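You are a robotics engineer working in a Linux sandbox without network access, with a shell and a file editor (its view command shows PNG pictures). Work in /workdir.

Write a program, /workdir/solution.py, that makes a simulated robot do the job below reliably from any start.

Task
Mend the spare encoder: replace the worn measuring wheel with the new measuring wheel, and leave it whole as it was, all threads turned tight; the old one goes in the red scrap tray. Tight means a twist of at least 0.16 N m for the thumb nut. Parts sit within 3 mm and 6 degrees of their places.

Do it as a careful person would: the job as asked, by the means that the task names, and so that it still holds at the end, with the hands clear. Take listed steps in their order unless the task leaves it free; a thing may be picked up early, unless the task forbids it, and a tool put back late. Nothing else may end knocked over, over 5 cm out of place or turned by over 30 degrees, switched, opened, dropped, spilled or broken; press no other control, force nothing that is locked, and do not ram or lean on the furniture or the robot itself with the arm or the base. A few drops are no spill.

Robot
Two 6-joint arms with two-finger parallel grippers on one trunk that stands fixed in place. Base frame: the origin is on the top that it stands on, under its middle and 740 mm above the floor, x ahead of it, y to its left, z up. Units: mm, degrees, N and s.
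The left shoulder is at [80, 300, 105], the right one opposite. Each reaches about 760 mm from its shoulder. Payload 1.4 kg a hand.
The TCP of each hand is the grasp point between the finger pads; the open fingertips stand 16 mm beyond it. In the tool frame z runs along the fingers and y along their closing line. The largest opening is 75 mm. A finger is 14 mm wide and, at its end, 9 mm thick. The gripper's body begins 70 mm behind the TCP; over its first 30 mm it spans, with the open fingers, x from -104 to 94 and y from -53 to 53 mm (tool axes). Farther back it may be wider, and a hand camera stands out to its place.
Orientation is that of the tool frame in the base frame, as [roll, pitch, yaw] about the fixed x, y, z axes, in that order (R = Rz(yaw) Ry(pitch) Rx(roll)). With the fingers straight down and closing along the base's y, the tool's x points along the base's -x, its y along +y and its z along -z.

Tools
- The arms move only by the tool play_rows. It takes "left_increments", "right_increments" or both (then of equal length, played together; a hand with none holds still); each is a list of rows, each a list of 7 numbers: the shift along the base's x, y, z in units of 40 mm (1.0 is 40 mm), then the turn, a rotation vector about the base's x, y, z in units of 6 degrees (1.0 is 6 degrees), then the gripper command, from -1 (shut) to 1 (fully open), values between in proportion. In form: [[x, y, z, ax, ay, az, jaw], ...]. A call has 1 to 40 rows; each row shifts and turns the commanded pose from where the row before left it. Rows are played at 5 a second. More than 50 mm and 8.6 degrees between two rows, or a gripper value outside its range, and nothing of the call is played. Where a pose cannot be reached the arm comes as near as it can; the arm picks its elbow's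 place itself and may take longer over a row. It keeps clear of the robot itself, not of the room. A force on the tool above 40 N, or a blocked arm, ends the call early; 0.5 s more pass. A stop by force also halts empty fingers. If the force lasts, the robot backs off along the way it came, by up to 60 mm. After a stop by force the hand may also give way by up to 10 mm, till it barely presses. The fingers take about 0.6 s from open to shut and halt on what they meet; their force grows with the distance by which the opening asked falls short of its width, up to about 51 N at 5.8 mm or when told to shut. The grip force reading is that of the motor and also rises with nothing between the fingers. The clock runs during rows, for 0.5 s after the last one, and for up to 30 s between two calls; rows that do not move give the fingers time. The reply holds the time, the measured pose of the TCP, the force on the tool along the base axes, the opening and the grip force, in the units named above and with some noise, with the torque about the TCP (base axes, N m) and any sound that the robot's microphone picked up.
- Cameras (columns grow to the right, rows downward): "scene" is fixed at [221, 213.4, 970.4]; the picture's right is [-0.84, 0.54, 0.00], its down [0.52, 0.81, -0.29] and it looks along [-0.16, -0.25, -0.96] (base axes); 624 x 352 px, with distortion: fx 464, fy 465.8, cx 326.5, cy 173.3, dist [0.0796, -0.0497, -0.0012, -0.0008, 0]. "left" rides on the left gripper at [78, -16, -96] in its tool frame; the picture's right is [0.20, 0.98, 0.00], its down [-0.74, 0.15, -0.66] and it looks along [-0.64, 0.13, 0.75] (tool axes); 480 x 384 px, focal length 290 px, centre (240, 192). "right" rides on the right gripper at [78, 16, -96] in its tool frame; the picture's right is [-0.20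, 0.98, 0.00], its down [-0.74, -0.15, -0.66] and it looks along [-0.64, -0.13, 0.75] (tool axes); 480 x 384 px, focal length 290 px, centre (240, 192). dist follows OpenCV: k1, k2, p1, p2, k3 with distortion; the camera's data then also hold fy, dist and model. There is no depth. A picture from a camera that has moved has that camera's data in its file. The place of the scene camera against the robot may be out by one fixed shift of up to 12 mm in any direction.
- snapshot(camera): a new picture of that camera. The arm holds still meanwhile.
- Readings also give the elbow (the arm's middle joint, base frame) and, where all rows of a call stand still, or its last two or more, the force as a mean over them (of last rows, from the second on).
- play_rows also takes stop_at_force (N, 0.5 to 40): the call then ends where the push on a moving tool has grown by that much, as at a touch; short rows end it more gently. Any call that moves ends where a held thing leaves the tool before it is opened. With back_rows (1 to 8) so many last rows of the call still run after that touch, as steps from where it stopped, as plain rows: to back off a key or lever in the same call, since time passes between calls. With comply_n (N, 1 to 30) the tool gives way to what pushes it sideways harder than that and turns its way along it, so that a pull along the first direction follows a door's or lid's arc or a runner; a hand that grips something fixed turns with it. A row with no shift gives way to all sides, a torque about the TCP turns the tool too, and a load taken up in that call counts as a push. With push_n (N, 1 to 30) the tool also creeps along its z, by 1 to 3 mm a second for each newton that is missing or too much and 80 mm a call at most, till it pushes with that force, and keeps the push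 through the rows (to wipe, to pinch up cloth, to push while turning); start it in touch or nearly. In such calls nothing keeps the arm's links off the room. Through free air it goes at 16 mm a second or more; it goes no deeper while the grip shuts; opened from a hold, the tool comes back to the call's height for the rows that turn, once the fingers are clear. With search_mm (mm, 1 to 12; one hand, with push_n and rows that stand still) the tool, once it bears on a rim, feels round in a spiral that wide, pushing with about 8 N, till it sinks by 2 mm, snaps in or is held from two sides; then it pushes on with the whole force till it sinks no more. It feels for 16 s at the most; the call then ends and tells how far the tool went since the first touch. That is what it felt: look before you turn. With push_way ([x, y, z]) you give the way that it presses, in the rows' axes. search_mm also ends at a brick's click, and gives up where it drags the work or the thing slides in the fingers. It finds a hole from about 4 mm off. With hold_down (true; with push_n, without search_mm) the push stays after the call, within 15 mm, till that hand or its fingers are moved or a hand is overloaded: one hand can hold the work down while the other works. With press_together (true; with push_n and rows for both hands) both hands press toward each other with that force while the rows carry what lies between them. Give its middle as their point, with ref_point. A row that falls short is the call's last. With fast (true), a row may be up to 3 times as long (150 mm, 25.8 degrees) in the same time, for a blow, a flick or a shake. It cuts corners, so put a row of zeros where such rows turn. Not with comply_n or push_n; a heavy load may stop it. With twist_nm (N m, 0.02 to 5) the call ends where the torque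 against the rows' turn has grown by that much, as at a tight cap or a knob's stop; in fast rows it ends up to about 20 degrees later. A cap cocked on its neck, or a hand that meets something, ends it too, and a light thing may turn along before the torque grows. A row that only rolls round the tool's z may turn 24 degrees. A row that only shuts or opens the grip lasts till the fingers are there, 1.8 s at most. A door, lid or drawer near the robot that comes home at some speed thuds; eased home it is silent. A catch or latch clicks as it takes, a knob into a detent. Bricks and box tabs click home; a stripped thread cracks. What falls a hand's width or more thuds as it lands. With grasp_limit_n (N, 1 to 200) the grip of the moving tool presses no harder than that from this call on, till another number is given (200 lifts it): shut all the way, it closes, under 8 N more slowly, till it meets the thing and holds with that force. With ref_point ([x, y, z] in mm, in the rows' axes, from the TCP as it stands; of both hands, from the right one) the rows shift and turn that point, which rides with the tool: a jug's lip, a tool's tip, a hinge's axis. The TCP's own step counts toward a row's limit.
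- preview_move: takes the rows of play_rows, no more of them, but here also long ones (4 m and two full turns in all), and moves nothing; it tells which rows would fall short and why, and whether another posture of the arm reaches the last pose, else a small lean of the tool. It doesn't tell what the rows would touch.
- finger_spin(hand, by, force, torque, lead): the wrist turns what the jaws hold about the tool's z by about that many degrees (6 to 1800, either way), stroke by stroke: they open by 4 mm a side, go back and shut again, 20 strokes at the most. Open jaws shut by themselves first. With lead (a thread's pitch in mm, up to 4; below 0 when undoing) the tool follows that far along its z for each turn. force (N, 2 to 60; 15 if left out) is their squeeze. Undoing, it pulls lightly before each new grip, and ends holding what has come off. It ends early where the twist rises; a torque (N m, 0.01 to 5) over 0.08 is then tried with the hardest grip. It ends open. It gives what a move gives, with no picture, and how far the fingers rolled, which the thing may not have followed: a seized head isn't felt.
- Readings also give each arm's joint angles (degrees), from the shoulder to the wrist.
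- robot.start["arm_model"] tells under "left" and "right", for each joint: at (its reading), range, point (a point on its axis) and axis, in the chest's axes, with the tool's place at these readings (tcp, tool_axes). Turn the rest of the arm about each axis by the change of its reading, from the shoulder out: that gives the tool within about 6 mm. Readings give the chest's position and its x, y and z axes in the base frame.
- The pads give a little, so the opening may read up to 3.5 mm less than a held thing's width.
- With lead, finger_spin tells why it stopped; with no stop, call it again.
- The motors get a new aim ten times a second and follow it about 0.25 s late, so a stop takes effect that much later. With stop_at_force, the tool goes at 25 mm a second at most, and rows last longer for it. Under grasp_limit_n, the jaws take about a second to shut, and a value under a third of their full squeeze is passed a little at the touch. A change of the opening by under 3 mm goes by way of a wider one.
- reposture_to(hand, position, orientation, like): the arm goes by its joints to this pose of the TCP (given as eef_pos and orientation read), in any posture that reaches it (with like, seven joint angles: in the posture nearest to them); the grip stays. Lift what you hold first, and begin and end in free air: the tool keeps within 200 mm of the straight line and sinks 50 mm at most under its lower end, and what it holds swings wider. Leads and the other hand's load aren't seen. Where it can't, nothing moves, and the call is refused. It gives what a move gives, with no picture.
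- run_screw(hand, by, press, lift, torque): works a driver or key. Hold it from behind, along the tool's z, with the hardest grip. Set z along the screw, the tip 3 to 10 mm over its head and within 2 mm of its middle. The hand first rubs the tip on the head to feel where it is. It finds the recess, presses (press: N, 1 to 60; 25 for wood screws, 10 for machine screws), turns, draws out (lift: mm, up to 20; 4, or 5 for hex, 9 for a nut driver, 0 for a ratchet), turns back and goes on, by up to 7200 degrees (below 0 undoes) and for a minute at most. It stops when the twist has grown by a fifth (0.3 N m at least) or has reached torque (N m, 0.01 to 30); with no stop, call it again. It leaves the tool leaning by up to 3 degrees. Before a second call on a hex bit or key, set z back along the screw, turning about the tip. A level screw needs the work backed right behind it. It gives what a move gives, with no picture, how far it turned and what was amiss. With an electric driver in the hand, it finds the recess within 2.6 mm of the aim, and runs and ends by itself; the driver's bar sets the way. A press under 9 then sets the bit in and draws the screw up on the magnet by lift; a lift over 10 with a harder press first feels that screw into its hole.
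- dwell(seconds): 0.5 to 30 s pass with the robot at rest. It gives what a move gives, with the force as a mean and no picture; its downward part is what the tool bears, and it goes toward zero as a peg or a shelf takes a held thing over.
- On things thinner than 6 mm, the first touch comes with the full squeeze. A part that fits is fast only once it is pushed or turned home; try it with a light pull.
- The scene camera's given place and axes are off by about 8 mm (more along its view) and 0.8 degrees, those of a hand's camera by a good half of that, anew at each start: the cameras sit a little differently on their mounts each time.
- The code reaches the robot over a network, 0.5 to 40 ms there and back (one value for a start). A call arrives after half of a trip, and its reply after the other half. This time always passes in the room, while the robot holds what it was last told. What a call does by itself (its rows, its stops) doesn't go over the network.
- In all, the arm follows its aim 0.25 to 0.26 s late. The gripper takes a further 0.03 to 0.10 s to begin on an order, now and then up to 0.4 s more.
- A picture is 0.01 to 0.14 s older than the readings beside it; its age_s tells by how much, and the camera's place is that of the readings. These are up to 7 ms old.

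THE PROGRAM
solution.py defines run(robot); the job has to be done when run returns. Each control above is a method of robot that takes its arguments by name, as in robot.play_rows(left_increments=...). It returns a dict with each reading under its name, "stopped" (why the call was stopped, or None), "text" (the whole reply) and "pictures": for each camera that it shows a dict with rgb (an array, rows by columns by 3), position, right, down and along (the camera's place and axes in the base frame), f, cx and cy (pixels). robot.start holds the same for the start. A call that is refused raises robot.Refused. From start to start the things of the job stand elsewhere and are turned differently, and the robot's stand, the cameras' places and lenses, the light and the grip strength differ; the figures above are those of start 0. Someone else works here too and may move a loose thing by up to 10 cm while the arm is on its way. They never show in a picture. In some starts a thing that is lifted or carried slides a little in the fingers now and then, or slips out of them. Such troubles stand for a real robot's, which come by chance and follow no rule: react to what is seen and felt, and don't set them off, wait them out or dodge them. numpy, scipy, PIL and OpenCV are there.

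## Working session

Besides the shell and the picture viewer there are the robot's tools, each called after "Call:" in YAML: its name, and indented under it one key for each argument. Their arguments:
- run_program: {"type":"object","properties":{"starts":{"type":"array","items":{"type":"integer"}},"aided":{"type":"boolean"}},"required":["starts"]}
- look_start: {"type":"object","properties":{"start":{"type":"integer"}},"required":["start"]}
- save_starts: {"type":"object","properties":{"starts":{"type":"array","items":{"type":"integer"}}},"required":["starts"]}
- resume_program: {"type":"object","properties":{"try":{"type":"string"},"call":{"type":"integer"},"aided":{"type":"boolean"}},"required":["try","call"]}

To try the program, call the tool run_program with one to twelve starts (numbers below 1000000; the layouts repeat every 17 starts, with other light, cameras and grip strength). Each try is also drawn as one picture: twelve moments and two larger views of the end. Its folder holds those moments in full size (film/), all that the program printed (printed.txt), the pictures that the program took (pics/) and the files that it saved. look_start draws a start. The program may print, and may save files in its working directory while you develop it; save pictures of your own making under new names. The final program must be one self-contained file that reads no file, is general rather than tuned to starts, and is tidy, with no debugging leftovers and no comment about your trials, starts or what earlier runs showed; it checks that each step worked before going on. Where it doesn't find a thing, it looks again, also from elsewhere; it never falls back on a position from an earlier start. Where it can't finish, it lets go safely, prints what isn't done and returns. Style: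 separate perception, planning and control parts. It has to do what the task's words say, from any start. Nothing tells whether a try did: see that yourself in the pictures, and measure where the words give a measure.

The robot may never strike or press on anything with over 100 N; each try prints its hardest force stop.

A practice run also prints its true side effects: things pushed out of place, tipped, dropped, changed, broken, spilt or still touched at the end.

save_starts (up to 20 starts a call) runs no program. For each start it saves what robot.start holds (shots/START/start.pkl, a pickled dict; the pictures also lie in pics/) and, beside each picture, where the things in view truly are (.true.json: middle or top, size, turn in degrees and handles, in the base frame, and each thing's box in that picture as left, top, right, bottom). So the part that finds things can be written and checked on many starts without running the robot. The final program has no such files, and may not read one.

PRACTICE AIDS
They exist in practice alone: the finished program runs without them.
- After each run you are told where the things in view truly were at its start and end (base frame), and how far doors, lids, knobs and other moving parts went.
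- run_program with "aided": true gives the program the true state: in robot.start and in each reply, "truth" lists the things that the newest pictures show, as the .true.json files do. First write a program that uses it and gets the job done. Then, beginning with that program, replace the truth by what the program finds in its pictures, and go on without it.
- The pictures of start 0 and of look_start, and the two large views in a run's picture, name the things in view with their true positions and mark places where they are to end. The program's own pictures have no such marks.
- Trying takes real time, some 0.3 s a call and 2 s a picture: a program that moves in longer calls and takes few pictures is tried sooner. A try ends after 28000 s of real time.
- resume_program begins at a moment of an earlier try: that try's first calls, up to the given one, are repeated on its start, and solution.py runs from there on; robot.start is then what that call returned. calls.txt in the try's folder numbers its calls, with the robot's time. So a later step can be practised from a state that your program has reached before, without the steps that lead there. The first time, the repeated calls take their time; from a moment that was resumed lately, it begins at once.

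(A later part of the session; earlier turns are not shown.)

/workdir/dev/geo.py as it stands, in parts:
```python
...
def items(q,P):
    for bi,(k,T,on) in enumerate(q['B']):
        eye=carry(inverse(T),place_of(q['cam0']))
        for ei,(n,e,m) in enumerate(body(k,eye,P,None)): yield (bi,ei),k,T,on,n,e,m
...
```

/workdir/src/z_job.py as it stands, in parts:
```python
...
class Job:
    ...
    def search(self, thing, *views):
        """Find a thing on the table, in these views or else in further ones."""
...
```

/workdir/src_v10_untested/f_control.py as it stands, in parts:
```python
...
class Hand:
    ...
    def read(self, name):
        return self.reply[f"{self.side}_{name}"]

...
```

Call:
run_program:
  starts: [420,421,422,423,424,425,426,427,428,429,430,431]

```text
start 420: the program ran to its end; ended at 688 s after 475 calls; force stops 0; side effects: none; picture: runs/061_start420/film.png
truly, at the start (base frame, mm): new measuring wheel middle [38.0, 120.0, 12.0], turned -104.0 degrees; thumb nut middle [130.0, 30.0, 111.0], turned -90.0 degrees; worn measuring wheel middle [130.0, 30.0, 78.0], turned -90.0 degrees; red scrap tray top [198.0, -120.0, 4.0], turned -71.0 degrees; scrap tray middle [198.0, -120.0, 14.0], turned -71.0 degrees
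truly, at the end (base frame, mm): new measuring wheel middle [130.0, 30.0, 78.0], turned -89.0 degrees; clamp washer middle [130.0, 31.0, 95.0], turned -99.0 degrees; thumb nut middle [130.0, 30.0, 111.0], turned -120.0 degrees; worn measuring wheel middle [202.0, -118.0, 16.0], turned -98.0 degrees; red scrap tray top [198.0, -120.0, 4.0], turned -71.0 degrees; scrap tray middle [198.0, -120.0, 14.0], turned -71.0 degrees
Plan {'x': 0, 'new wheel': [0, False], 'thumb nut': [0, False]}
Drop thumb nut [180.   81.8 152.2]
Setback: the thumb nut slipped out of the fingers.
Drop new wheel [138.1 154.6 113.1]
Setback: the new wheel slipped out of the fingers.
Done: the new wheel is on, the thumb nut is tight and the worn wheel is in the tray.

start 421: the program ran to its end; ended at 773 s after 609 calls; force stops 0; side effects: none; picture: runs/061_start421/film.png
truly, at the start (base frame, mm): new measuring wheel middle [14.0, 150.0, 12.0], turned -34.0 degrees; clamp washer middle [130.0, 30.0, 95.0], turned -90.0 degrees; thumb nut middle [130.0, 30.0, 111.0], turned -90.0 degrees; worn measuring wheel middle [130.0, 30.0, 78.0], turned -90.0 degrees; red scrap tray top [229.0, -109.0, 4.0], turned -109.0 degrees; scrap tray middle [229.0, -109.0, 14.0], turned -109.0 degrees
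truly, at the end (base frame, mm): new measuring wheel middle [130.0, 30.0, 78.0], turned -29.0 degrees; clamp washer middle [131.0, 30.0, 95.0], turned -99.0 degrees; thumb nut middle [130.0, 30.0, 111.0], turned 62.0 degrees; worn measuring wheel middle [230.0, -108.0, 16.0], turned -101.0 degrees; red scrap tray top [229.0, -109.0, 4.0], turned -109.0 degrees; scrap tray middle [229.0, -109.0, 14.0], turned -109.0 degrees
Plan {'x': 0, 'new wheel': [0, False], 'thumb nut': [1, False]}
Drop new wheel [282.1 167.1  84.7]
Setback: the new wheel slipped out of the fingers.
Drop thumb nut [183.8 125.8 130. ]
Setback: the thumb nut slipped out of the fingers.
Done: the new wheel is on, the thumb nut is tight and the worn wheel is in the tray.

start 422: the program ran to its end; ended at 853 s after 522 calls; force stops 0; side effects: none; picture: runs/061_start422/film.png
truly, at the start (base frame, mm): new measuring wheel middle [12.0, 148.0, 12.0], turned -97.0 degrees; thumb nut middle [130.0, 30.0, 111.0], turned -90.0 degrees; worn measuring wheel middle [130.0, 30.0, 78.0], turned -90.0 degrees; red scrap tray top [172.0, -127.0, 4.0], turned -69.0 degrees; scrap tray middle [172.0, -127.0, 14.0], turned -69.0 degrees
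truly, at the end (base frame, mm): new measuring wheel middle [130.0, 30.0, 78.0], turned 31.0 degrees; clamp washer middle [130.0, 30.0, 95.0], turned -97.0 degrees; thumb nut middle [130.0, 30.0, 111.0], turned -51.0 degrees; worn measuring wheel middle [173.0, -127.0, 16.0], turned -93.0 degrees; red scrap tray top [172.0, -127.0, 4.0], turned -69.0 degrees; scrap tray middle [172.0, -127.0, 14.0], turned -69.0 degrees
Plan {'x': 0, 'new wheel': [1, False], 'thumb nut': [1, False], 'worn wheel': [0, False]}
Drop worn wheel [ 164.8 -127.8  118.2]
Setback: the worn wheel slipped out of the fingers.
Setback: the thumb nut is not where it was.
Drop thumb nut [157.9 189.4  75. ]
Setback: the thumb nut slipped out of the fingers.
Setback: the left arm did not get through (out of reach).
Done: the new wheel is on, the thumb nut is tight and the worn wheel is in the tray.

start 423: the program ran to its end; ended at 728 s after 486 calls; force stops 0; side effects: none; picture: runs/061_start423/film.png
truly, at the start (base frame, mm): new measuring wheel middle [101.0, 147.0, 12.0], turned -67.0 degrees; thumb nut middle [130.0, 30.0, 111.0], turned -90.0 degrees; worn measuring wheel middle [130.0, 30.0, 78.0], turned -90.0 degrees; red scrap tray top [219.0, -177.0, 4.0], turned -58.0 degrees; scrap tray middle [219.0, -177.0, 14.0], turned -58.0 degrees
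truly, at the end (base frame, mm): new measuring wheel middle [130.0, 30.0, 78.0], turned -90.0 degrees; clamp washer middle [130.0, 29.0, 95.0], turned -123.0 degrees; thumb nut middle [130.0, 30.0, 111.0], turned -49.0 degrees; worn measuring wheel middle [225.0, -177.0, 16.0], turned -111.0 degrees; red scrap tray top [219.0, -177.0, 4.0], turned -58.0 degrees; scrap tray middle [219.0, -177.0, 14.0], turned -58.0 degrees
Plan {'x': 0, 'thumb nut': [1, False], 'washer': [0, False], 'new wheel': [1, False]}
Drop washer [171.9  37.4 146.8]
Setback: the washer slipped out of the fingers.
Setback: the thumb nut is not where it was.
Drop thumb nut [131.5  34.2 151.1]
Setback: the thumb nut slipped out of the fingers.
Done: the new wheel is on, the thumb nut is tight and the worn wheel is in the tray.

start 424: the program ran to its end; ended at 898 s after 640 calls; force stops 0; side effects: none; picture: runs/061_start424/film.png
truly, at the start (base frame, mm): new measuring wheel middle [45.0, 153.0, 12.0], turned -36.0 degrees; clamp washer middle [130.0, 30.0, 95.0], turned -90.0 degrees; thumb nut middle [130.0, 30.0, 111.0], turned -90.0 degrees; worn measuring wheel middle [130.0, 30.0, 78.0], turned -90.0 degrees; red scrap tray top [167.0, -160.0, 4.0], turned -97.0 degrees; scrap tray middle [167.0, -160.0, 14.0], turned -97.0 degrees
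truly, at the end (base frame, mm): new measuring wheel middle [130.0, 30.0, 78.0], turned -30.0 degrees; clamp washer middle [129.0, 30.0, 95.0], turned -100.0 degrees; thumb nut middle [130.0, 30.0, 111.0], turned 41.0 degrees; worn measuring wheel middle [166.0, -156.0, 16.0], turned -65.0 degrees; red scrap tray top [167.0, -160.0, 4.0], turned -97.0 degrees; scrap tray middle [167.0, -160.0, 14.0], turned -97.0 degrees
Plan {'x': 0, 'thumb nut': [1, False], 'washer': [0, False], 'new wheel': [0, False]}
Drop washer [215.8  52.7 144.6]
Setback: the washer slipped out of the fingers.
Setback: the washer slipped out of the fingers.
Drop new wheel [ 61.9 150.7  91.3]
Setback: the new wheel slipped out of the fingers.
Drop thumb nut [155.9  51.9 151.3]
Setback: the thumb nut slipped out of the fingers.
Done: the new wheel is on, the thumb nut is tight and the worn wheel is in the tray.

start 425: the program ran to its end; ended at 943 s after 983 calls; force stops 0; side effects: none; picture: runs/061_start425/film.png
truly, at the start (base frame, mm): new measuring wheel middle [151.0, 184.0, 12.0], turned -57.0 degrees; clamp washer middle [130.0, 30.0, 95.0], turned -90.0 degrees; thumb nut middle [130.0, 30.0, 111.0], turned -90.0 degrees; worn measuring wheel middle [130.0, 30.0, 78.0], turned -90.0 degrees; red scrap tray top [245.0, -165.0, 4.0], turned -91.0 degrees; scrap tray middle [245.0, -165.0, 14.0], turned -91.0 degrees
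truly, at the end (base frame, mm): new measuring wheel middle [130.0, 30.0, 78.0], turned -29.0 degrees; clamp washer middle [130.0, 30.0, 95.0], turned -52.0 degrees; thumb nut middle [481.0, 2.0, 16.0], turned -32.0 degrees; worn measuring wheel middle [248.0, -167.0, 16.0], turned -113.0 degrees; red scrap tray top [245.0, -165.0, 4.0], turned -91.0 degrees; scrap tray middle [245.0, -165.0, 14.0], turned -91.0 degrees
Plan {'x': 0, 'washer': [0, False], 'worn wheel': [1, False], 'thumb nut': [0, False]}
Drop thumb nut [149.1  52.  152.2]
Setback: the thumb nut slipped out of the fingers.
Drop washer [185.   70.5 146.6]
Setback: the washer slipped out of the fingers.
Setback: the new wheel is not where it was.
Setback: the new wheel had first to be drawn out of a corner.
Setback: the thumb nut is not where it was.
Setback: the thumb nut is not where it was.
Setback: the thumb nut is not where it was.
Setback: the thumb nut is not where it was.
Setback: what looks like the thumb nut lies out of reach.
Setback: the thumb nut is not where it was.
Setback: the thumb nut is nowhere to be seen.
Setback: the thumb nut is not where it was.
Setback: the thumb nut is not where it was.
Setback: the thumb nut is not where it was.
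Setback: the thumb nut is not where it was.
Setback: the thumb nut is not where it was.
Stopped: it failed 12 times.  Not done: tighten the thumb nut

start 426: the program ran to its end; ended at 921 s after 608 calls; force stops 0; side effects: none; picture: runs/061_start426/film.png
truly, at the start (base frame, mm): new measuring wheel middle [198.0, 184.0, 12.0], turned -65.0 degrees; clamp washer middle [130.0, 30.0, 95.0], turned -90.0 degrees; thumb nut middle [130.0, 30.0, 111.0], turned -90.0 degrees; worn measuring wheel middle [130.0, 30.0, 78.0], turned -90.0 degrees; red scrap tray top [190.0, -190.0, 4.0], turned -103.0 degrees; scrap tray middle [190.0, -190.0, 14.0], turned -103.0 degrees
truly, at the end (base frame, mm): new measuring wheel middle [130.0, 30.0, 78.0], turned -30.0 degrees; clamp washer middle [130.0, 30.0, 95.0], turned 159.0 degrees; thumb nut middle [130.0, 30.0, 111.0], turned 29.0 degrees; worn measuring wheel middle [197.0, -200.0, 16.0], turned -154.0 degrees; red scrap tray top [190.0, -190.0, 4.0], turned -103.0 degrees; scrap tray middle [190.0, -190.0, 14.0], turned -103.0 degrees
Plan {'x': 0, 'thumb nut': [0, False], 'washer': [1, False]}
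Drop thumb nut [242.  72.  52.]
Setback: the thumb nut slipped out of the fingers.
Drop washer [154.3   3.3 146.2]
Setback: the washer slipped out of the fingers.
Setback: the fingers did not get down to the washer.
Setback: the fingers did not get down to the washer.
Setback: the washer is not where it was.
Setback: the washer is nowhere to be seen.
Done: the new wheel is on, the thumb nut is tight and the worn wheel is in the tray.

start 427: the program ran to its end; ended at 758 s after 646 calls; force stops 0; side effects: none; picture: runs/061_start427/film.png
truly, at the start (base frame, mm): new measuring wheel middle [172.0, 182.0, 12.0], turned -63.0 degrees; thumb nut middle [130.0, 30.0, 111.0], turned -90.0 degrees; worn measuring wheel middle [130.0, 30.0, 78.0], turned -90.0 degrees; red scrap tray top [228.0, -104.0, 4.0], turned -117.0 degrees; scrap tray middle [228.0, -104.0, 14.0], turned -117.0 degrees
truly, at the end (base frame, mm): new measuring wheel middle [130.0, 30.0, 78.0], turned -30.0 degrees; clamp washer middle [130.0, 30.0, 95.0], turned -94.0 degrees; thumb nut middle [130.0, 30.0, 111.0], turned 10.0 degrees; worn measuring wheel middle [232.0, -100.0, 16.0], turned -101.0 degrees; red scrap tray top [228.0, -104.0, 4.0], turned -117.0 degrees; scrap tray middle [228.0, -104.0, 14.0], turned -117.0 degrees
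Plan {'x': 0, 'thumb nut': [0, False], 'new wheel': [1, False], 'worn wheel': [1, False]}
Drop thumb nut [177.5  62.4 152.1]
Setback: the thumb nut slipped out of the fingers.
Setback: the thumb nut slipped out of the fingers.
Done: the new wheel is on, the thumb nut is tight and the worn wheel is in the tray.

start 428: the program ran to its end; ended at 743 s after 424 calls; force stops 0; side effects: none; picture: runs/061_start428/film.png
truly, at the start (base frame, mm): new measuring wheel middle [-1.0, 140.0, 12.0], turned -55.0 degrees; thumb nut middle [130.0, 30.0, 111.0], turned -90.0 degrees; worn measuring wheel middle [130.0, 30.0, 78.0], turned -90.0 degrees; red scrap tray top [108.0, -138.0, 4.0], turned -98.0 degrees; scrap tray middle [108.0, -138.0, 14.0], turned -98.0 degrees
truly, at the end (base frame, mm): new measuring wheel middle [130.0, 30.0, 78.0], turned 88.0 degrees; clamp washer middle [129.0, 30.0, 95.0], turned -98.0 degrees; thumb nut middle [130.0, 30.0, 111.0], turned 26.0 degrees; worn measuring wheel middle [116.0, -139.0, 16.0], turned -63.0 degrees; red scrap tray top [109.0, -137.0, 4.0], turned -98.0 degrees; scrap tray middle [109.0, -137.0, 14.0], turned -98.0 degrees
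Plan {'x': 0, 'thumb nut': [0, False], 'worn wheel': [0, False]}
Drop thumb nut [212. 162.  52.]
Setback: the thumb nut slipped out of the fingers.
Drop worn wheel [ 108.5 -106.   122.7]
Setback: the worn wheel slipped out of the fingers.
Done: the new wheel is on, the thumb nut is tight and the worn wheel is in the tray.

start 429: the program ran to its end; ended at 812 s after 486 calls; force stops 0; side effects: none; picture: runs/061_start429/film.png
truly, at the start (base frame, mm): new measuring wheel middle [203.0, 171.0, 12.0], turned -40.0 degrees; clamp washer middle [130.0, 30.0, 95.0], turned -90.0 degrees; thumb nut middle [130.0, 30.0, 111.0], turned -90.0 degrees; worn measuring wheel middle [130.0, 30.0, 78.0], turned -90.0 degrees; red scrap tray top [207.0, -195.0, 4.0], turned -101.0 degrees; scrap tray middle [207.0, -195.0, 14.0], turned -101.0 degrees
truly, at the end (base frame, mm): new measuring wheel middle [130.0, 30.0, 78.0], turned -92.0 degrees; clamp washer middle [130.0, 30.0, 95.0], turned -101.0 degrees; thumb nut middle [130.0, 30.0, 111.0], turned 4.0 degrees; worn measuring wheel middle [208.0, -201.0, 16.0], turned -144.0 degrees; red scrap tray top [207.0, -195.0, 4.0], turned -101.0 degrees; scrap tray middle [207.0, -195.0, 14.0], turned -101.0 degrees
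Plan {'x': 0, 'new wheel': [0, False], 'thumb nut': [0, False], 'washer': [0, False]}
Drop thumb nut [212.5  19.8 150.6]
Setback: the thumb nut slipped out of the fingers.
Drop washer [266.   46.1  45.1]
Setback: the washer slipped out of the fingers.
Drop new wheel [137.    3.5 160. ]
Setback: the new wheel slipped out of the fingers.
Done: the new wheel is on, the thumb nut is tight and the worn wheel is in the tray.

start 430: the program ran to its end; ended at 716 s after 609 calls; force stops 0; side effects: none; picture: runs/061_start430/film.png
truly, at the start (base frame, mm): new measuring wheel middle [142.0, 167.0, 12.0], turned -43.0 degrees; thumb nut middle [130.0, 30.0, 111.0], turned -90.0 degrees; worn measuring wheel middle [130.0, 30.0, 78.0], turned -90.0 degrees; red scrap tray top [239.0, -124.0, 4.0], turned -70.0 degrees; scrap tray middle [239.0, -124.0, 14.0], turned -70.0 degrees
truly, at the end (base frame, mm): new measuring wheel middle [130.0, 30.0, 78.0], turned 28.0 degrees; clamp washer middle [262.0, -68.0, 18.0], turned -96.0 degrees; thumb nut middle [228.0, 98.0, 11.0], turned -14.0 degrees; worn measuring wheel middle [246.0, -133.0, 16.0], turned 149.0 degrees; red scrap tray top [239.0, -127.0, 4.0], turned -68.0 degrees; scrap tray middle [239.0, -127.0, 14.0], turned -68.0 degrees
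Plan {'x': 0, 'thumb nut': [0, False], 'washer': [0, False]}
Drop thumb nut [252. 106.  78.]
Setback: the thumb nut slipped out of the fingers.
Drop washer [179.2   9.7 146. ]
Setback: the washer slipped out of the fingers.
Setback: the fingers did not get down to the worn wheel.
Setback: the washer is not where it was.
Setback: the washer is not where it was.
Setback: the washer slipped out of the fingers.
Setback: the washer is not where it was.
Setback: the fingers did not get down to the washer.
Setback: the fingers did not get down to the washer.
Setback: the fingers did not get down to the washer.
Setback: the fingers did not get down to the washer.
Setback: the fingers did not get down to the washer.
Setback: the fingers did not get down to the washer.
Setback: the fingers did not get down to the washer.
Setback: the fingers did not get down to the washer.
Stopped: it failed 12 times.  Not done: refit the washer; tighten the thumb nut

start 431: the program ran to its end; ended at 638 s after 424 calls; force stops 0; side effects: none; picture: runs/061_start431/film.png
truly, at the start (base frame, mm): new measuring wheel middle [122.0, 191.0, 12.0], turned -83.0 degrees; clamp washer middle [130.0, 30.0, 95.0], turned -90.0 degrees; thumb nut middle [130.0, 30.0, 111.0], turned -90.0 degrees; worn measuring wheel middle [130.0, 30.0, 78.0], turned -90.0 degrees; red scrap tray top [222.0, -146.0, 4.0], turned -88.0 degrees; scrap tray middle [222.0, -146.0, 14.0], turned -88.0 degrees
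truly, at the end (base frame, mm): new measuring wheel middle [130.0, 30.0, 78.0], turned -150.0 degrees; clamp washer middle [130.0, 30.0, 95.0], turned -85.0 degrees; thumb nut middle [130.0, 30.0, 111.0], turned 4.0 degrees; worn measuring wheel middle [224.0, -149.0, 16.0], turned -103.0 degrees; red scrap tray top [223.0, -146.0, 4.0], turned -88.0 degrees; scrap tray middle [223.0, -146.0, 14.0], turned -88.0 degrees
Plan {'x': 0, 'washer': [0, False], 'thumb nut': [0, False]}
Drop thumb nut [165.3  75.6 152.2]
Setback: the thumb nut slipped out of the fingers.
Drop washer [257.8  28.3  47. ]
Setback: the washer slipped out of the fingers.
Done: the new wheel is on, the thumb nut is tight and the worn wheel is in the tray.
```

```bash
cd /workdir && grep "^##" runs/061_start425/trace.txt | sed -n '/Drop thumb/,$p' | cut -c1-150 | grep -v "miss\|held\|fix\|rise\|gap" | head -90; ls runs/061_start425/film
```

```text
## Drop thumb nut [149.1  52.  152.2]
## Setback: the thumb nut slipped out of the fingers.
## spindle thumb nut [ 0.4  0.5  2.3 -0.2 -1.3  0. ] 0.14 6
## spot thumb nut None 0.08
## spot thumb nut None 0.0
## spot thumb nut None 0.0
## spot thumb nut None 0.08
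## spot thumb nut [334.8 -28.4   0. ] 0.63
## hover left [242.2 121.7  16.6] heading 0 lean 0 rank 0
## Drop washer [185.   70.5 146.6]
## Setback: the washer slipped out of the fingers.
## spindle washer [-0.2 -0.4  0.8  0.9 -0.5 -0. ] 0.02 1
## spot washer [254.8 152.8   0. ] 0.99
## hover right [ 249.4 -141.7   33.2] heading 0 lean 8 rank 0
## bore in hand -0.4 18.9
## spot scrap tray [ 247.7 -148.     0. ] 0.81
## set down [ 247.6 -147.4    0.4] 0
## table worn wheel [ 242.8 -151.6    0.9] 0 95 1.0 48
## spot scrap tray [ 246.3 -145.5    0. ] 0.5
## hover left [154.2 197.7  29.9] heading -60 lean 8 rank 0
## table new wheel [151.8 216.3  -1.4] 0 -121 0.11 9
## spot new wheel None 0.33
## Setback: the new wheel is not where it was.
## spindle new wheel [-0.8  0.1 -1.7 -2.   1.8  0. ] 0.2 16
## spot new wheel [154.  271.3   0. ] 0.93
## hover left [154.  271.3 118.2] heading 0 lean 0 rank 0
## spot new wheel [147. 275.   0.] 0.9
## hover left [154.1 255.8 116.4] heading -37 lean -10 rank 0
## spot new wheel [150. 276.   0.] 0.92
## lying new wheel [(74, 2, -33), (38, 12, -165), (20, 158, 151), (19, 164, 156), (13, 163, 122), (13, 159, -174), (11, 154, 169)] [149.7 273.8  -2.8]
## lying new wheel [(175, 2, -58), (139, 2, -70), (67, 16, 141), (64, 13, 159), (63, 16, 109), (55, 167, 145), (49, 167, 132)] [150.1 274.9  -1.6] [np
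## hover right [155.  203.4  98.4] heading 17 lean 22 rank 15
## spot new wheel [150.  275.2   0. ] 0.92
## lying new wheel [(64, 1, -123), (16, 178, -81), (6, 91, 100), (6, 70, 87), (4, 175, -27), (4, 95, -81), (4, 91, -88)] [150.  276.4   0.7] [np.float
## hover left [150.  275.2 118.2] heading 0 lean 0 rank 0
## spot new wheel [145.  276.2   0. ] 0.89
## hover left [152.2 256.9 116.4] heading -37 lean -10 rank 0
## spot new wheel [150. 276.   0.] 0.92
## lying new wheel [(68, 2, -48), (31, 8, 143), (29, 16, 114), (26, 10, 158), (17, 158, 159), (17, 175, 148), (16, 158, 163)] [149.9 273.6  -2.8] [np.
## lying new wheel [(169, 2, -55), (132, 1, -58), (131, 1, -52), (126, 1, -60), (115, 2, -71), (63, 9, -61), (52, 169, 138)] [150.  275.   -1.8] [np.f
## hover left [176.4 273.2  27.9] heading -52 lean 9 rank 2
## table new wheel [148.9 272.9  -3.2] 2 -45 0.91 80
## hooked [-1.2  0.6 -6.4  0.1  0.1 -0.1] 8.9 [ 1.  -0.3  0. ]
## Setback: the new wheel had first to be drawn out of a corner.
## hover left [199.6 258.1 115. ] heading 0 lean 0 rank 0
## spot new wheel [167.9 266.7   0. ] 0.88
## hover left [167.9 266.7 118.2] heading 0 lean 0 rank 0
## spot new wheel [171.6 266.    0. ] 0.91
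## hover left [171.6 266.  118.2] heading -45 lean 0 rank 0
## spot new wheel [173.6 268.    0. ] 0.92
## lying new wheel [(81, 3, -46), (48, 8, 169), (48, 9, -70), (23, 165, -173), (22, 160, 163), (20, 14, 98), (19, 19, -149)] [173.7 265.2  -3.7] [np.f
## lying new wheel [(162, 3, -59), (129, 3, -62), (128, 2, -63), (101, 2, -54), (69, 9, -53), (46, 18, 138), (41, 161, 136)] [174.2 266.4  -3. ] [np.f
## hover left [173.7 265.1  28.5] heading -74 lean -10 rank 3
## table new wheel [174.8 264.9  -3.3] 1 -79 1.0 76
## hover left [174.7 266.5  27.2] heading -68 lean 8 rank 0
## table new wheel [174.7 263.2  -4.4] 1 -53 0.89 71
## bore in hand -2.0 19.1
## bore in hand 2.5 23.3
## bore in hand 0.4 23.4
## spindle new wheel [ 0.  -0.1 -0.1  0.1 -0.1 -0. ] 0.93 76
## hover left [254.8 152.8  72. ] heading 0 lean 0 rank 0
## spot washer [251.8 153.8   0. ] 0.96
## hover left [251.8 153.8  72. ] heading -45 lean 0 rank 0
## spot washer [252. 153.   0.] 0.97
## lying washer [(34, 4, 161), (34, 4, 169), (33, 3, 127), (33, 2, 128), (33, 3, 118), (33, 3, 113), (32, 6, 109)] [251.1 154.   -0.8] [np.float64(0.8
## lying washer [(70, 1, 109), (70, 1, 102), (70, 1, 96), (69, 1, 79), (69, 1, 87), (69, 1, 119), (68, 2, 95)] [251.7 153.6  -0.4] [np.float64(0.92)]
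## hover left [251.8 153.5  17.1] heading 0 lean 0 rank 0
## table washer [252.5 152.6  -2.8] 0 -109 0.92 44
## hover left [252.5 152.7  14.6] heading 0 lean 0 rank 0
## table washer [251.9 151.3  -2.3] 0 -65 1.0 48
## spindle washer [-0.4 -0.3 -0.4 -0.9 -0.4  0. ] 0.88 42
## hover left [334.8 -28.4  76.2] heading -30 lean 0 rank 3
## spot thumb nut None 0.28
## hover left [334.8 -28.4  76.2] heading 30 lean 0 rank 1
## spot thumb nut None 0.11
## lying thumb nut [(-13, 35, 180), (-13, 35, 90), (-13, 0, 0), (-13, 35, 135), (-13, 35, -135), (-13, 35, 45), (-14, 35, 0)] [358.2 -32.3  -0. ] [np.
## spot thumb nut None 0.11
## Setback: the thumb nut is not where it was.
## spindle thumb nut [-0.2  0.1 -2.  -1.4 -1.7 -0. ] 0.09 4
## spot thumb nut [ 274. -157.    0.] 0.21
## hover right [ 274.  -157.    76.2] heading 0 lean 0 rank 0
## spot thumb nut None 0.09
## hover right [ 274.  -157.    76.2] heading -45 lean 0 rank 0
## spot thumb nut None 0.05
## lying thumb nut [(8, 41, -33), (5, 42, 4), (5, 43, 87), (4, 41, 40), (4, 61, 0), (3, 48, -73), (2, 7, 64)] [ 248.2 -156.1    2. ] [np.float64(0.47)
## lying thumb nut [(10, 43, 35), (10, 41, 1), (8, 42, -35), (8, 42, 90), (7, 44, -73), (2, 7, 57), (0, 94, -13)] [ 246.9 -146.4   -0.1] [np.float64(0
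## spot thumb nut None 0.05
## Setback: the thumb nut is not where it was.
## spindle thumb nut [-0.1  0.2 -2.3 -2.  -1.1  0. ] 0.1 5
## spot thumb nut None 0.05
00_0s.png
01_154s.png
02_508s.png
03_569s.png
04_648s.png
05_712s.png
06_740s.png
07_786s.png
08_839s.png
09_889s.png
10_923s.png
11_943s.png
```

View /workdir/runs/061_start425/film.png

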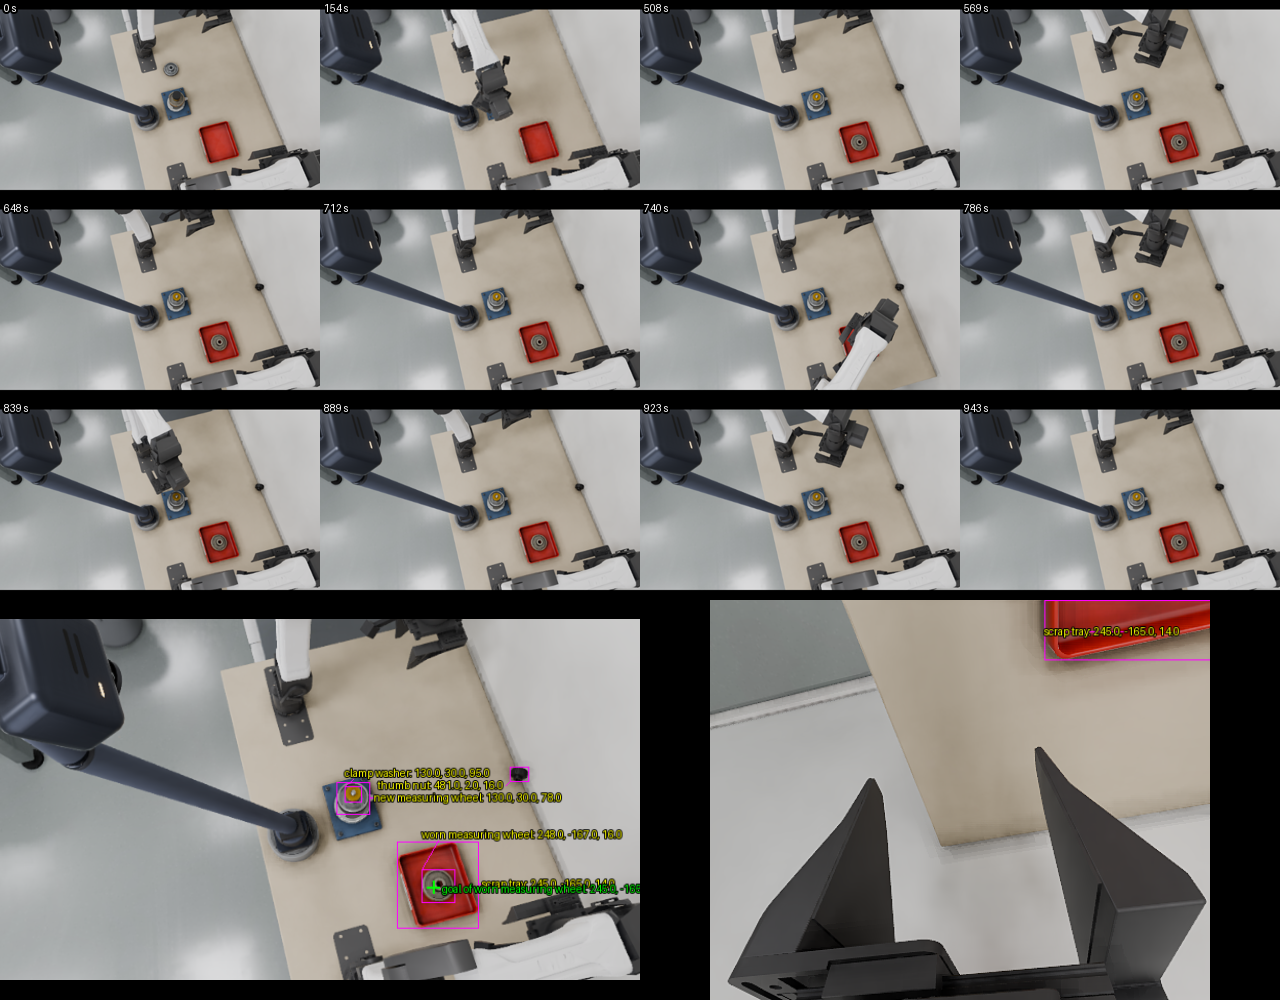

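View /workdir/runs/061_start430/film.png

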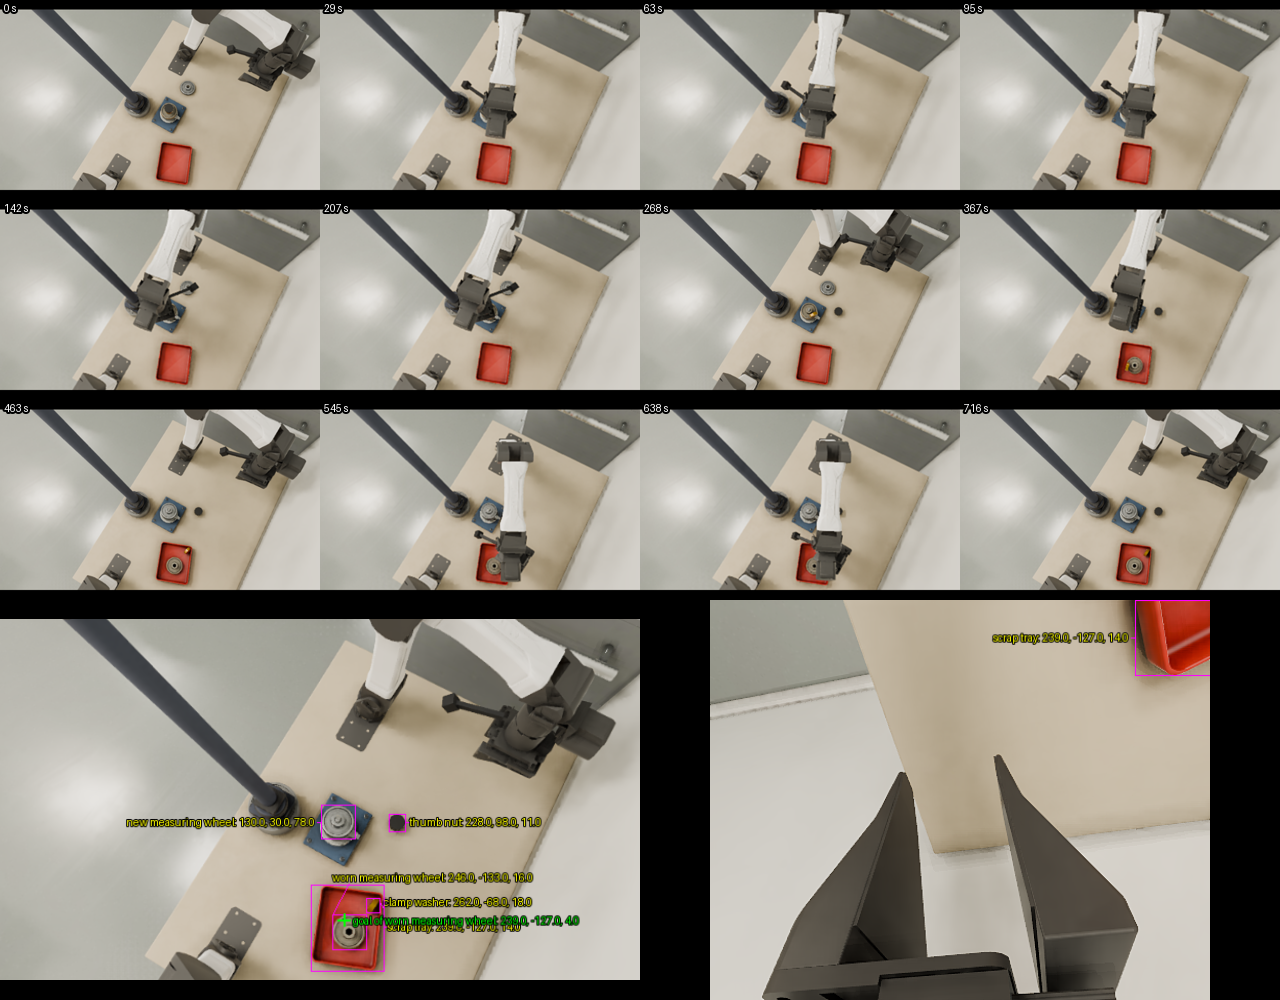

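```bash
cd /workdir && grep -v "^[0-9]* preview\|_steer" runs/061_start430/trace.txt | sed -n '/Drop washer/,$p' | grep "^##\|look\|scene" | cut -c1-190 | head -120
```

```text
## Drop washer [179.2   9.7 146. ]
## Setback: the washer slipped out of the fingers.
142 look<sight_encoder<visit_encoder<locate<persist left 
## fix [17.  -1.4 -5.1  2.7 -0.3 -0.1] 0.94 103
## spindle washer [ 0.3  0.   5.  -3.3  1.6 -0. ] 0.17 8
145 scene_view<wide_views<search<locate<persist scene 
## spot washer None 0.01
146 look<wide_views<search<locate<persist left 
## spot washer None 0.0
150 look<wide_views<search<locate<persist left 
## spot washer None 0.01
151 scene_view<wide_views<search<locate<persist scene 
## spot washer None 0.02
155 look<wide_views<search<locate<persist left 
## spot washer [ 209.3 -113.     0. ] 0.59
160 look<sight_encoder<visit_encoder<reach_for_seate right 
## fix [ 2.1 -1.8 -1.1  1.6 -2.7 -5.4] 0.88 69
165 look<sight_encoder<reach_for_seated<lift_off<tak right 
## fix [ 2.8 -1.6 -1.9  1.2 -3.6 -5. ] 0.9 111
## miss [ -0.3   1.1 -24.1   0.3   1.   -0.4] 6.9
## Setback: the fingers did not get down to the worn wheel.
175 look<sight_encoder<visit_encoder<reach_for_seate right 
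## fix [ 3.3 -3.  -2.5  0.6 -3.  -5.2] 0.84 74
180 look<sight_encoder<reach_for_seated<lift_off<tak right 
## fix [ 2.9 -4.5 -1.9  0.3 -3.7 -5.1] 0.75 86
## miss [ 0.2  0.1  2.1 -0.  -0.3  0. ] 0.0
## hover right [ 245.8 -139.1   32. ] heading -45 lean 8 rank 0
190 look<put_in_tray<scrap<persist right 
## held worn wheel 0.71 27 [ 2.2 -0.3 26.9] [-3.   0.7]
## bore in hand 0.5 19.3
## spot scrap tray [ 245.3 -139.3    0. ] 0.78
## set down [ 245.6 -139.2    6.1] 5
210 look<sight_on_table<put_in_tray<scrap<persist right 
## table worn wheel [ 246.4 -142.7    2.5] 1 62 0.83 40
## spot scrap tray [ 252.3 -138.2    0. ] 0.47
## hover left [153.3 154.4  29.9] heading -45 lean 8 rank 0
215 look<sight_on_table<take_from_table<take<fit<per left 
## table new wheel [152.5 155.8  -2.3] 0 17 0.97 83
## hover left [153.3 156.8  27.7] heading -75 lean 8 rank 0
221 look<sight_on_table<take_from_table<take<fit<per left 
## table new wheel [152.4 155.7  -2.3] 0 23 0.9 74
## miss [-0.3  0.1 -0.2  0.  -0.1  0. ] 0.0
228 look<take_from_table<take<fit<persist left 
## held new wheel 0.93 67 [ 2.8  0.  28.7] [-8. -0.]
## bore in hand -0.0 22.5
231 look<sight_encoder<bring_over_stud<slide_on<fit< left 
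## held new wheel 0.92 66 [ 2.8  0.  28.7] [-8. -0.]
## bore in hand 1.6 19.3
## fix [17.6 -1.3 -4.2  2.7 -0.2 -0.2] 0.97 103
235 look<sight_encoder<bring_over_stud<slide_on<fit< left 
## held new wheel 0.96 69 [ 2.8  0.  28.7] [-7.9 -0.2]
## bore in hand 0.2 20.0
## fix [17.8 -1.3 -4.   2.8 -0.2 -0.4] 0.98 102
## miss [-0.   0.4  0.9 -0.4  0.1  0.5]
## gap -0.0 [-0.  -0.4 49.   0.8  0.3 -0.2]
256 look<sight_encoder<visit_encoder<let_go_on_spind left 
## fix [18.2 -1.3 -5.   2.9 -0.3  0.2] 0.92 115
## spindle new wheel [ 0.1 -0.3 -0.3 -0.2  0.2  0. ] 0.96 81
## hover left [ 209.3 -113.    72. ] heading 0 lean 0 rank 0
259 look<study<reach_for_loose<take_from_table<take< left 
## spot washer [ 254.6 -185.8    0. ] 0.57
## hover left [ 209.3 -113.    72. ] heading -45 lean 0 rank 0
262 look<study<reach_for_loose<take_from_table<take< left 
## spot washer [ 236.8 -195.6    0. ] 0.72
## lying washer [(1, 94, -148), (1, 95, 20), (0, 86, 32), (-1, 69, -46), (-4, 114, 110), (-4, 38, -67), (-4, 85, -178)] [ 230.3 -142.8   -6.1] [np.float64(0.32)]
## spot washer [ 236.8 -195.6    0. ] 0.72
## Setback: the washer is not where it was.
## hover right [ 236.8 -195.6   72. ] heading 0 lean 0 rank 0
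269 look<study<reach_for_loose<take_from_table<take< right 
## spot washer None 0.04
## hover right [ 236.8 -195.6   72. ] heading -45 lean 0 rank 0
272 look<study<reach_for_loose<take_from_table<take< right 
## spot washer None 0.05
## lying washer [(6, 77, -116), (5, 102, 65), (4, 86, 48), (4, 91, -152), (3, 77, -116), (2, 94, 32), (1, 89, -67)] [ 253.1 -156.9   -6.2] [np.float64(0.46)]
## spot washer None 0.05
## Setback: the washer is not where it was.
277 look<sight_encoder<visit_encoder<locate<persist left 
## fix [18.1 -1.5 -5.1  2.8 -0.2  0.2] 0.92 102
## spindle washer [ 0.  -0.2 10.4  0.7  0.  -0. ] 0.04 2
280 scene_view<wide_views<search<locate<persist scene 
## spot washer [ 229. -170.    0.] 0.49
## hover right [ 229. -170.   72.] heading 0 lean 0 rank 0
283 look<study<reach_for_loose<take_from_table<take< right 
## spot washer None 0.04
## hover right [ 229. -170.   72.] heading 45 lean 0 rank 0
286 look<study<reach_for_loose<take_from_table<take< right 
## spot washer None 0.06
## lying washer [(19, 95, 16), (19, 85, -164), (18, 85, -165), (18, 93, 17), (17, 86, -164), (17, 94, 16), (17, 87, -164)] [ 225.8 -158.8   15.7] [np.float64(0.66)]
## lying washer [(38, 87, -164), (37, 93, 16), (37, 87, -164), (37, 93, 16), (36, 87, -164), (36, 93, 15), (35, 87, -164)] [ 228.3 -158.1   12.4] [np.float64(0.65)]
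## hover right [ 225.5 -158.8   37.2] heading -28 lean 17 rank 0
289 look<sight_on_table<take_from_table<take<fit<per right 
## table washer [ 224.8 -161.    13.4] 85 -162 0.56 15
## hover right [ 222.4 -161.8   38.4] heading -27 lean 15 rank 0
295 look<sight_on_table<take_from_table<take<fit<per right 
## table washer [ 224.8 -159.8   12.8] 85 -165 0.58 16
## miss [ 0.5  0.4  0.5 -0.1 -0.2 -0. ] 0.0
301 look<take_from_table<take<fit<persist right 
## hover right [291.9   9.6  18.8] heading -104 lean -40 rank 0
## Setback: the washer slipped out of the fingers.
309 look<sight_encoder<visit_encoder<locate<persist left 
## fix [17.6 -1.7 -5.   2.8 -0.2  0.2] 0.95 115
## spindle washer [-0.1 -0.1 18.2  0.   0.4 -0. ] 0.15 7
312 scene_view<wide_views<search<locate<persist scene 
## spot washer [269.  -73.3   0. ] 0.34
## hover left [269.  -73.3  72. ] heading 0 lean 0 rank 0
315 look<study<reach_for_loose<take_from_table<take< left 
## spot washer [281.  -79.6   0. ] 0.58
## hover left [281.  -79.6  72. ] heading -45 lean 0 rank 0
318 look<study<reach_for_loose<take_from_table<take< left 
## spot washer [267.6 -83.1   0. ] 0.51
## lying washer [(14, 99, 160), (14, 100, 161), (13, 81, -19), (13, 82, -19), (13, 81, -20), (12, 99, 161), (10, 65, -14)] [273.1 -72.9  -0.6] [np.float64(0.56)]
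## lying washer [(30, 100, 166), (29, 101, 166), (29, 79, -14), (28, 80, -14), (28, 79, -14), (28, 101, 165), (26, 79, -14)] [268.7 -81.6 -12.6] [np.float64(0.79)]
## hover left [262.4 -80.   10.6] heading 48 lean 40 rank 1
335 look<sight_on_table<take_from_table<take<fit<per left 
## table washer [331.6 -74.1 -17. ] 74 -12 0.23 -4
## spot washer None 0.01
## Setback: the washer is not where it was.
343 look<sight_encoder<visit_encoder<locate<persist left 
## fix [17.9 -1.6 -5.1  2.8 -0.1 -0.2] 0.96 122
## spindle washer [ 0.3 -0.1 17.5 -0.3 -0.5  0. ] 0.08 4
```

```bash
cd /workdir && cat dev/perch.py; grep -h -B3 -A8 "^## Setback: the .* slipped" runs/0{3,4,5}*/trace.txt | grep -c "slipped"; grep -L "Drop\|Plan" runs/0[2-5]*/printed.txt | xargs grep -h "slipped" | sort | uniq -c; grep -L "Drop\|Plan" runs/0[2-5]*/printed.txt | xargs grep -l "^Done\|^Stopped" | wc -l
```

```text
# injected faults: each wheel is let go once over the shaft, turned off its flats
_lift = Job.lift_off; _done = set()
def _perch(self, part):
    hand = self.hand
    hand.move(*hand.turning(np.random.uniform(14, 46)))
    hand.move(raised(hand.aim, SHAFT_TOP + np.random.uniform(4, 14) - hand.carried[2, 3]), speed=30)
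    hand.load = None; hand.grip(45.0); hand.rise(170)
    raise Retry(f"the {part.name} was dropped on purpose")
def _lift_off(self, part):
    _lift(self, part)
    if part is WORN_WHEEL and part not in _done:
        _done.add(part); _perch(self, part)
Job.lift_off = _lift_off
_bring2 = Job.bring_over_stud
def _over(self, heading):
    line = _bring2(self, heading); part = self.hand.load
    if part is NEW_WHEEL and part not in _done:
        _done.add(part); _perch(self, part)
    return line
Job.bring_over_stud = _over
28
     12 Setback: the new wheel slipped out of the fingers.
     19 Setback: the washer slipped out of the fingers.
     10 Setback: the worn wheel slipped out of the fingers.
154
```

```bash
cd /workdir && cat > dev/t91.py <<'E'
import glob, re, numpy as np
for f in sorted(glob.glob('runs/0[2-6]*/trace.txt')):
    L = open(f).read().split('\n')
    for i, l in enumerate(L):
        if l.startswith('## Setback') and 'slipped' in l and not any(x.startswith('## Drop') for x in L[max(0, i - 8):i]):
            prev = [x for x in L[:i] if not x.startswith('##') and ' p[' in x][-1]
            nxt = [x for x in L[i:i + 60] if x.startswith('## spot') and 'None' not in x or x.startswith('## spindle')][:3]
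            p = re.search(r' p\[(.*?)\]', prev)[1]
            print(f.split('/')[1], l[16:28], prev.split()[1][:36], p, '|', ' '.join((re.sub(r'\s+', ' ', x[3:]) if 'spot' in x else 'sp ' + x.split()[-2]) for x in nxt[:2]))
E
python3 dev/t91.py | sort -k2,2 -s
```

```text
021_start205 ew wheel sli travel<go 169.8, 119.0, 131.3 | 
022_start221 new wheel sl travel<_dropping_travel<go<bring_ove 160.2, 123.2, 76.6 | sp 0.22 spot new wheel [ -79.5 -153.1 0. ]
022_start227 new wheel sl travel<_dropping_travel<go<bring_ove 157.1, 58.4, 160.7 | sp 0.23 spot new wheel [206.5 111.8 0. ]
022_start230 new wheel sl travel<_dropping_travel<go<bring_ove 191.7, 144.8, 93.4 | sp 0.17 spot new wheel [202. 196. 0.]
026_start255 new wheel sl travel<_dropping_travel<travel<hover 254.5, -3.0, 70.5 | sp 0.26 spot new wheel [235. -11. 0.] 0.96
029_start316 new wheel sl travel<travel<go<bring_over_stud<sli 139.6, 149.7, 106.5 | sp 0.2 spot new wheel [134.6 193.4 0. ] 0.92
036_start365 new wheel sl travel<travel<hover<hover_with_load< 101.5, 160.4, 83.7 | sp 0.17 spot new wheel [ 24.8 157.2 0. ] 0.96
038_start371 new wheel sl rise<take_from_table<take<fit<persis -6.7, 136.1, 61.4 | sp 0.15 spot new wheel [ 9.4 159. 0. ] 0.96
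042_start382 new wheel sl travel<travel<hover<hover_with_load< 193.0, 120.7, 105.2 | sp 0.17 spot new wheel [110.9 118.7 0. ] 0.93
043_start380 new wheel sl travel<travel<go<bring_over_stud<_of 156.8, 32.8, 163.8 | sp 0.16 spot new wheel [194.9 64.3 0. ] 0.83
047_start413 new wheel sl travel<travel<go<bring_over_stud<_ov 140.5, 126.7, 121.3 | sp 0.23 spot new wheel [125. 158. 0.] 0.94
056_start424 new wheel sl travel<travel<go<bring_over_stud<sli 104.7, 40.9, 149.9 | sp 0.19 spot new wheel [71.8 59.5 0. ] 0.53
056_start424 new wheel sl rise<take_from_table<take<take_off<f 50.3, 51.0, 67.7 | sp 0.22 spot new wheel [61.8 75.2 0. ] 0.93
021_start208 orn wheel sl rise<lift_clear<lift_off<take 124.6, 23.1, 153.8 | 
061_start427 thumb nut sl rise<take_from_table<take<take_off<p 256.8, 115.8, 56.2 | sp 0.25 spot thumb nut [248. 133. 0.] 0.87
022_start224 washer slipp travel<_dropping_travel<go<hover<hov 215.7, 49.5, 127.9 | sp 0.04 spot washer [226.6 -51. 0. ]
022_start224 washer slipp travel<_dropping_travel<go<bring_ove 157.9, 30.7, 156.3 | sp 0.0 spot washer [225. 43. 0.]
022_start229 washer slipp travel<_dropping_travel<go<hover<hov 234.8, 59.0, 93.0 | sp 0.04 spot washer [267.8 269.3 0. ]
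025_start246 washer slipp rise<take_from_table<take<fit<persis 249.2, 75.1, 34.7 | sp 0.05 spot washer [264.7 100.2 0. ] 0.99
026_start253 washer slipp travel<_dropping_travel<travel<go<br 200.9, 65.8, 134.2 | sp 0.0 spot washer [279.2 114.8 0. ] 0.98
038_start371 washer slipp rise<lift_clear<lift_off<take<take_o 118.6, 17.6, 134.8 | sp 0.83
038_start371 washer slipp rise<take_from_table<take<fit<persis 248.9, 62.5, 43.6 | sp 0.1 spot washer [257.8 78.2 0. ] 1.0
042_start380 washer slipp travel<travel<hover<hover_with_load< 244.2, 49.9, 65.8 | sp 0.0 spot washer [274.8 -44.8 0. ] 1.0
043_start380 washer slipp rise<lift_clear<lift_off<_lift_off<t 117.6, 20.6, 133.3 | sp 0.9 sp 0.96
043_start380 washer slipp rise<lift_clear<lift_off<_lift_off<t 118.7, 21.0, 140.9 | sp 0.96
043_start380 washer slipp travel<travel<go<bring_over_stud<_of 155.5, 9.4, 143.8 | sp 0.0 spot washer [289. 98. 0.] 0.99
043_start380 washer slipp travel<travel<go<bring_over_stud<_of 298.4, 90.8, 59.6 | sp 0.0 spot washer [281. 90. 0.] 1.0
043_start380 washer slipp travel<travel<go<bring_over_stud<_of 217.6, 45.2, 116.2 | sp 0.0 spot washer [174.2 43.3 0. ] 0.96
043_start391 washer slipp rise<lift_clear<lift_off<_lift_off<t 129.8, 29.8, 133.8 | sp 0.9
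045_start396 washer slipp rise<lift_clear<lift_off<_lift_off<t 121.6, 21.9, 138.9 | sp 0.85
045_start399 washer slipp travel<travel<hover<hover_with_load< 248.3, 73.5, 62.5 | sp 0.06 spot washer [200.7 50.5 0. ] 0.98
047_start418 washer slipp travel<travel<hover<hover_with_load< 244.1, 47.9, 98.6 | sp 0.21 spot washer [214.4 208. 0. ] 1.0
056_start411 washer slipp travel<travel<hover<hover_with_load< 229.9, 57.5, 105.4 | sp 0.04 spot washer [209.2 60.8 0. ] 0.98
056_start411 washer slipp rise<take_from_table<take<fit<persis 251.0, 77.7, 49.3 | sp 0.0 spot washer [262. 84.4 0. ] 0.99
060_start424 washer slipp travel<travel<hover<hover_with_load< 254.6, 59.1, 45.0 | sp 0.02 spot washer [258. 72. 0.] 1.0
061_start424 washer slipp travel<_dropping_travel<travel<hover 191.1, 33.4, 54.9 | sp 0.02 spot washer [214.9 47.7 0. ] 0.99
061_start430 washer slipp travel<_dropping_travel<travel<hover 268.1, -58.1, 76.5 | sp 0.15 spot washer [269. -73.3 0. ] 0.34
022_start229 worn wheel s rise<lift_clear<lift_off<take<scrap< 119.8, 33.9, 122.0 | sp 1.0 spot scrap tray [ 256.7 -116.2 0. ]
025_start243 worn wheel s rise<lift_clear<lift_off<take<scrap< 135.1, 17.6, 115.2 | sp 1.0 spot scrap tray [257. -99. 0.] 0.8
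025_start247 worn wheel s rise<lift_clear<lift_off<take<scrap< 119.8, 40.4, 131.0 | sp 1.0 spot scrap tray [ 211. -188.5 0. ] 0.81
026_start230 worn wheel s rise<take_from_table<take<scrap<pers 214.5, -153.7, 61.7 | sp 0.2 spot worn wheel [ 228.4 -162.4 0. ] 0.94
042_start380 worn wheel s rise<lift_clear<lift_off<take<scrap< 137.6, 19.3, 152.1 | 
042_start385 worn wheel s rise<lift_clear<lift_off<take<scrap< 125.4, 33.6, 159.9 | sp 1.0 sp 1.0
042_start385 worn wheel s rise<lift_clear<lift_off<take<scrap< 128.6, 31.8, 160.1 | sp 1.0 spot scrap tray [ 213.1 -146.4 0. ] 0.76
045_start380 worn wheel s rise<lift_clear<lift_off<_lift_off<t 137.6, 17.5, 123.3 | sp 1.0 sp 0.94
046_start399 worn wheel s rise<lift_clear<lift_off<_lift_off<t 119.4, 34.4, 134.7 | sp 1.0 sp 0.81
047_start380 worn wheel s travel<travel<hover<hover_with_load< 216.8, -86.2, 133.1 | sp 0.19 spot worn wheel [207.1 -46.9 0. ] 0.84
056_start413 worn wheel s travel<travel<hover<hover_with_load< 246.2, -131.9, 119.6 | sp 0.19 spot worn wheel [ 223. -119.4 0. ] 0.9
```

```bash
cd /workdir && cat src/a_geometry.py | head -60; python3 - <<'E'
import json,glob
f=sorted(glob.glob('/workdir/shots/0/pics/*scene*.true.json'))[0]
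d=json.load(open(f)); d=d['things'] if isinstance(d,dict) else d
for t in d: print({k:v for k,v in t.items() if k in('name','size','centre','top')})
E
```

```text
"""Replace the measuring wheel of the spare encoder.

The arms' readings are only roughly true, so every close move is aimed by the hand's own camera:
models of the fingers, the encoder and the loose parts are fitted to the edges in its pictures.

Parts: geometry, perception, planning, control, the job.  Units: mm, degrees, N, N m.
"""
import re
from dataclasses import dataclass, replace
from itertools import chain, product

import cv2
import numpy as np
from scipy.ndimage import map_coordinates
from scipy.spatial.transform import Rotation


class Trouble(Exception):
    """A step did not work and cannot be put right."""


class Retry(Exception):
    """A step did not work, but may when begun anew."""


# =====================================================================================
# Geometry: poses are 4 x 4 matrices
# =====================================================================================

def pose(position=(0, 0, 0), turn=(0, 0, 0)):
    """Pose from a position and a rotation vector."""
    matrix = np.eye(4)
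    matrix[:3, :3] = Rotation.from_rotvec(np.asarray(turn, float), degrees=True).as_matrix()
    matrix[:3, 3] = position
    return matrix


def pose_from_axes(position, x, y, z):
    matrix = pose(position)
    matrix[:3, :3] = Rotation.from_matrix(np.array([x, y, z], float).T).as_matrix()
    return matrix


def inverse(matrix):
    return np.linalg.inv(matrix)


def carry(matrix, points):
    return np.asarray(points, float) @ matrix[:3, :3].T + matrix[:3, 3]


def place_of(matrix):
    return matrix[:3, 3].copy()


def difference(start, end):
    """Shift and rotation vector, both in the outer axes, that lead from one pose to another."""
    turn = Rotation.from_matrix(end[:3, :3] @ start[:3, :3].T).as_rotvec(degrees=True)
    return np.r_[end[:3, 3] - start[:3, 3], turn]

{'name': 'new measuring wheel', 'centre': [151.0, 184.0, 12.0], 'size': [64.0, 64.0, 24.0]}
{'name': 'thumb nut', 'centre': [130.0, 30.0, 111.0], 'size': [34.0, 34.0, 21.0]}
{'name': 'worn measuring wheel', 'centre': [130.0, 30.0, 78.0], 'size': [64.0, 64.0, 24.0]}
{'name': 'red scrap tray', 'top': [245.0, -165.0, 4.0], 'size': [134.0, 114.0]}
{'name': 'scrap tray', 'centre': [245.0, -165.0, 14.0], 'size': [140.0, 120.0, 28.0]}
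```

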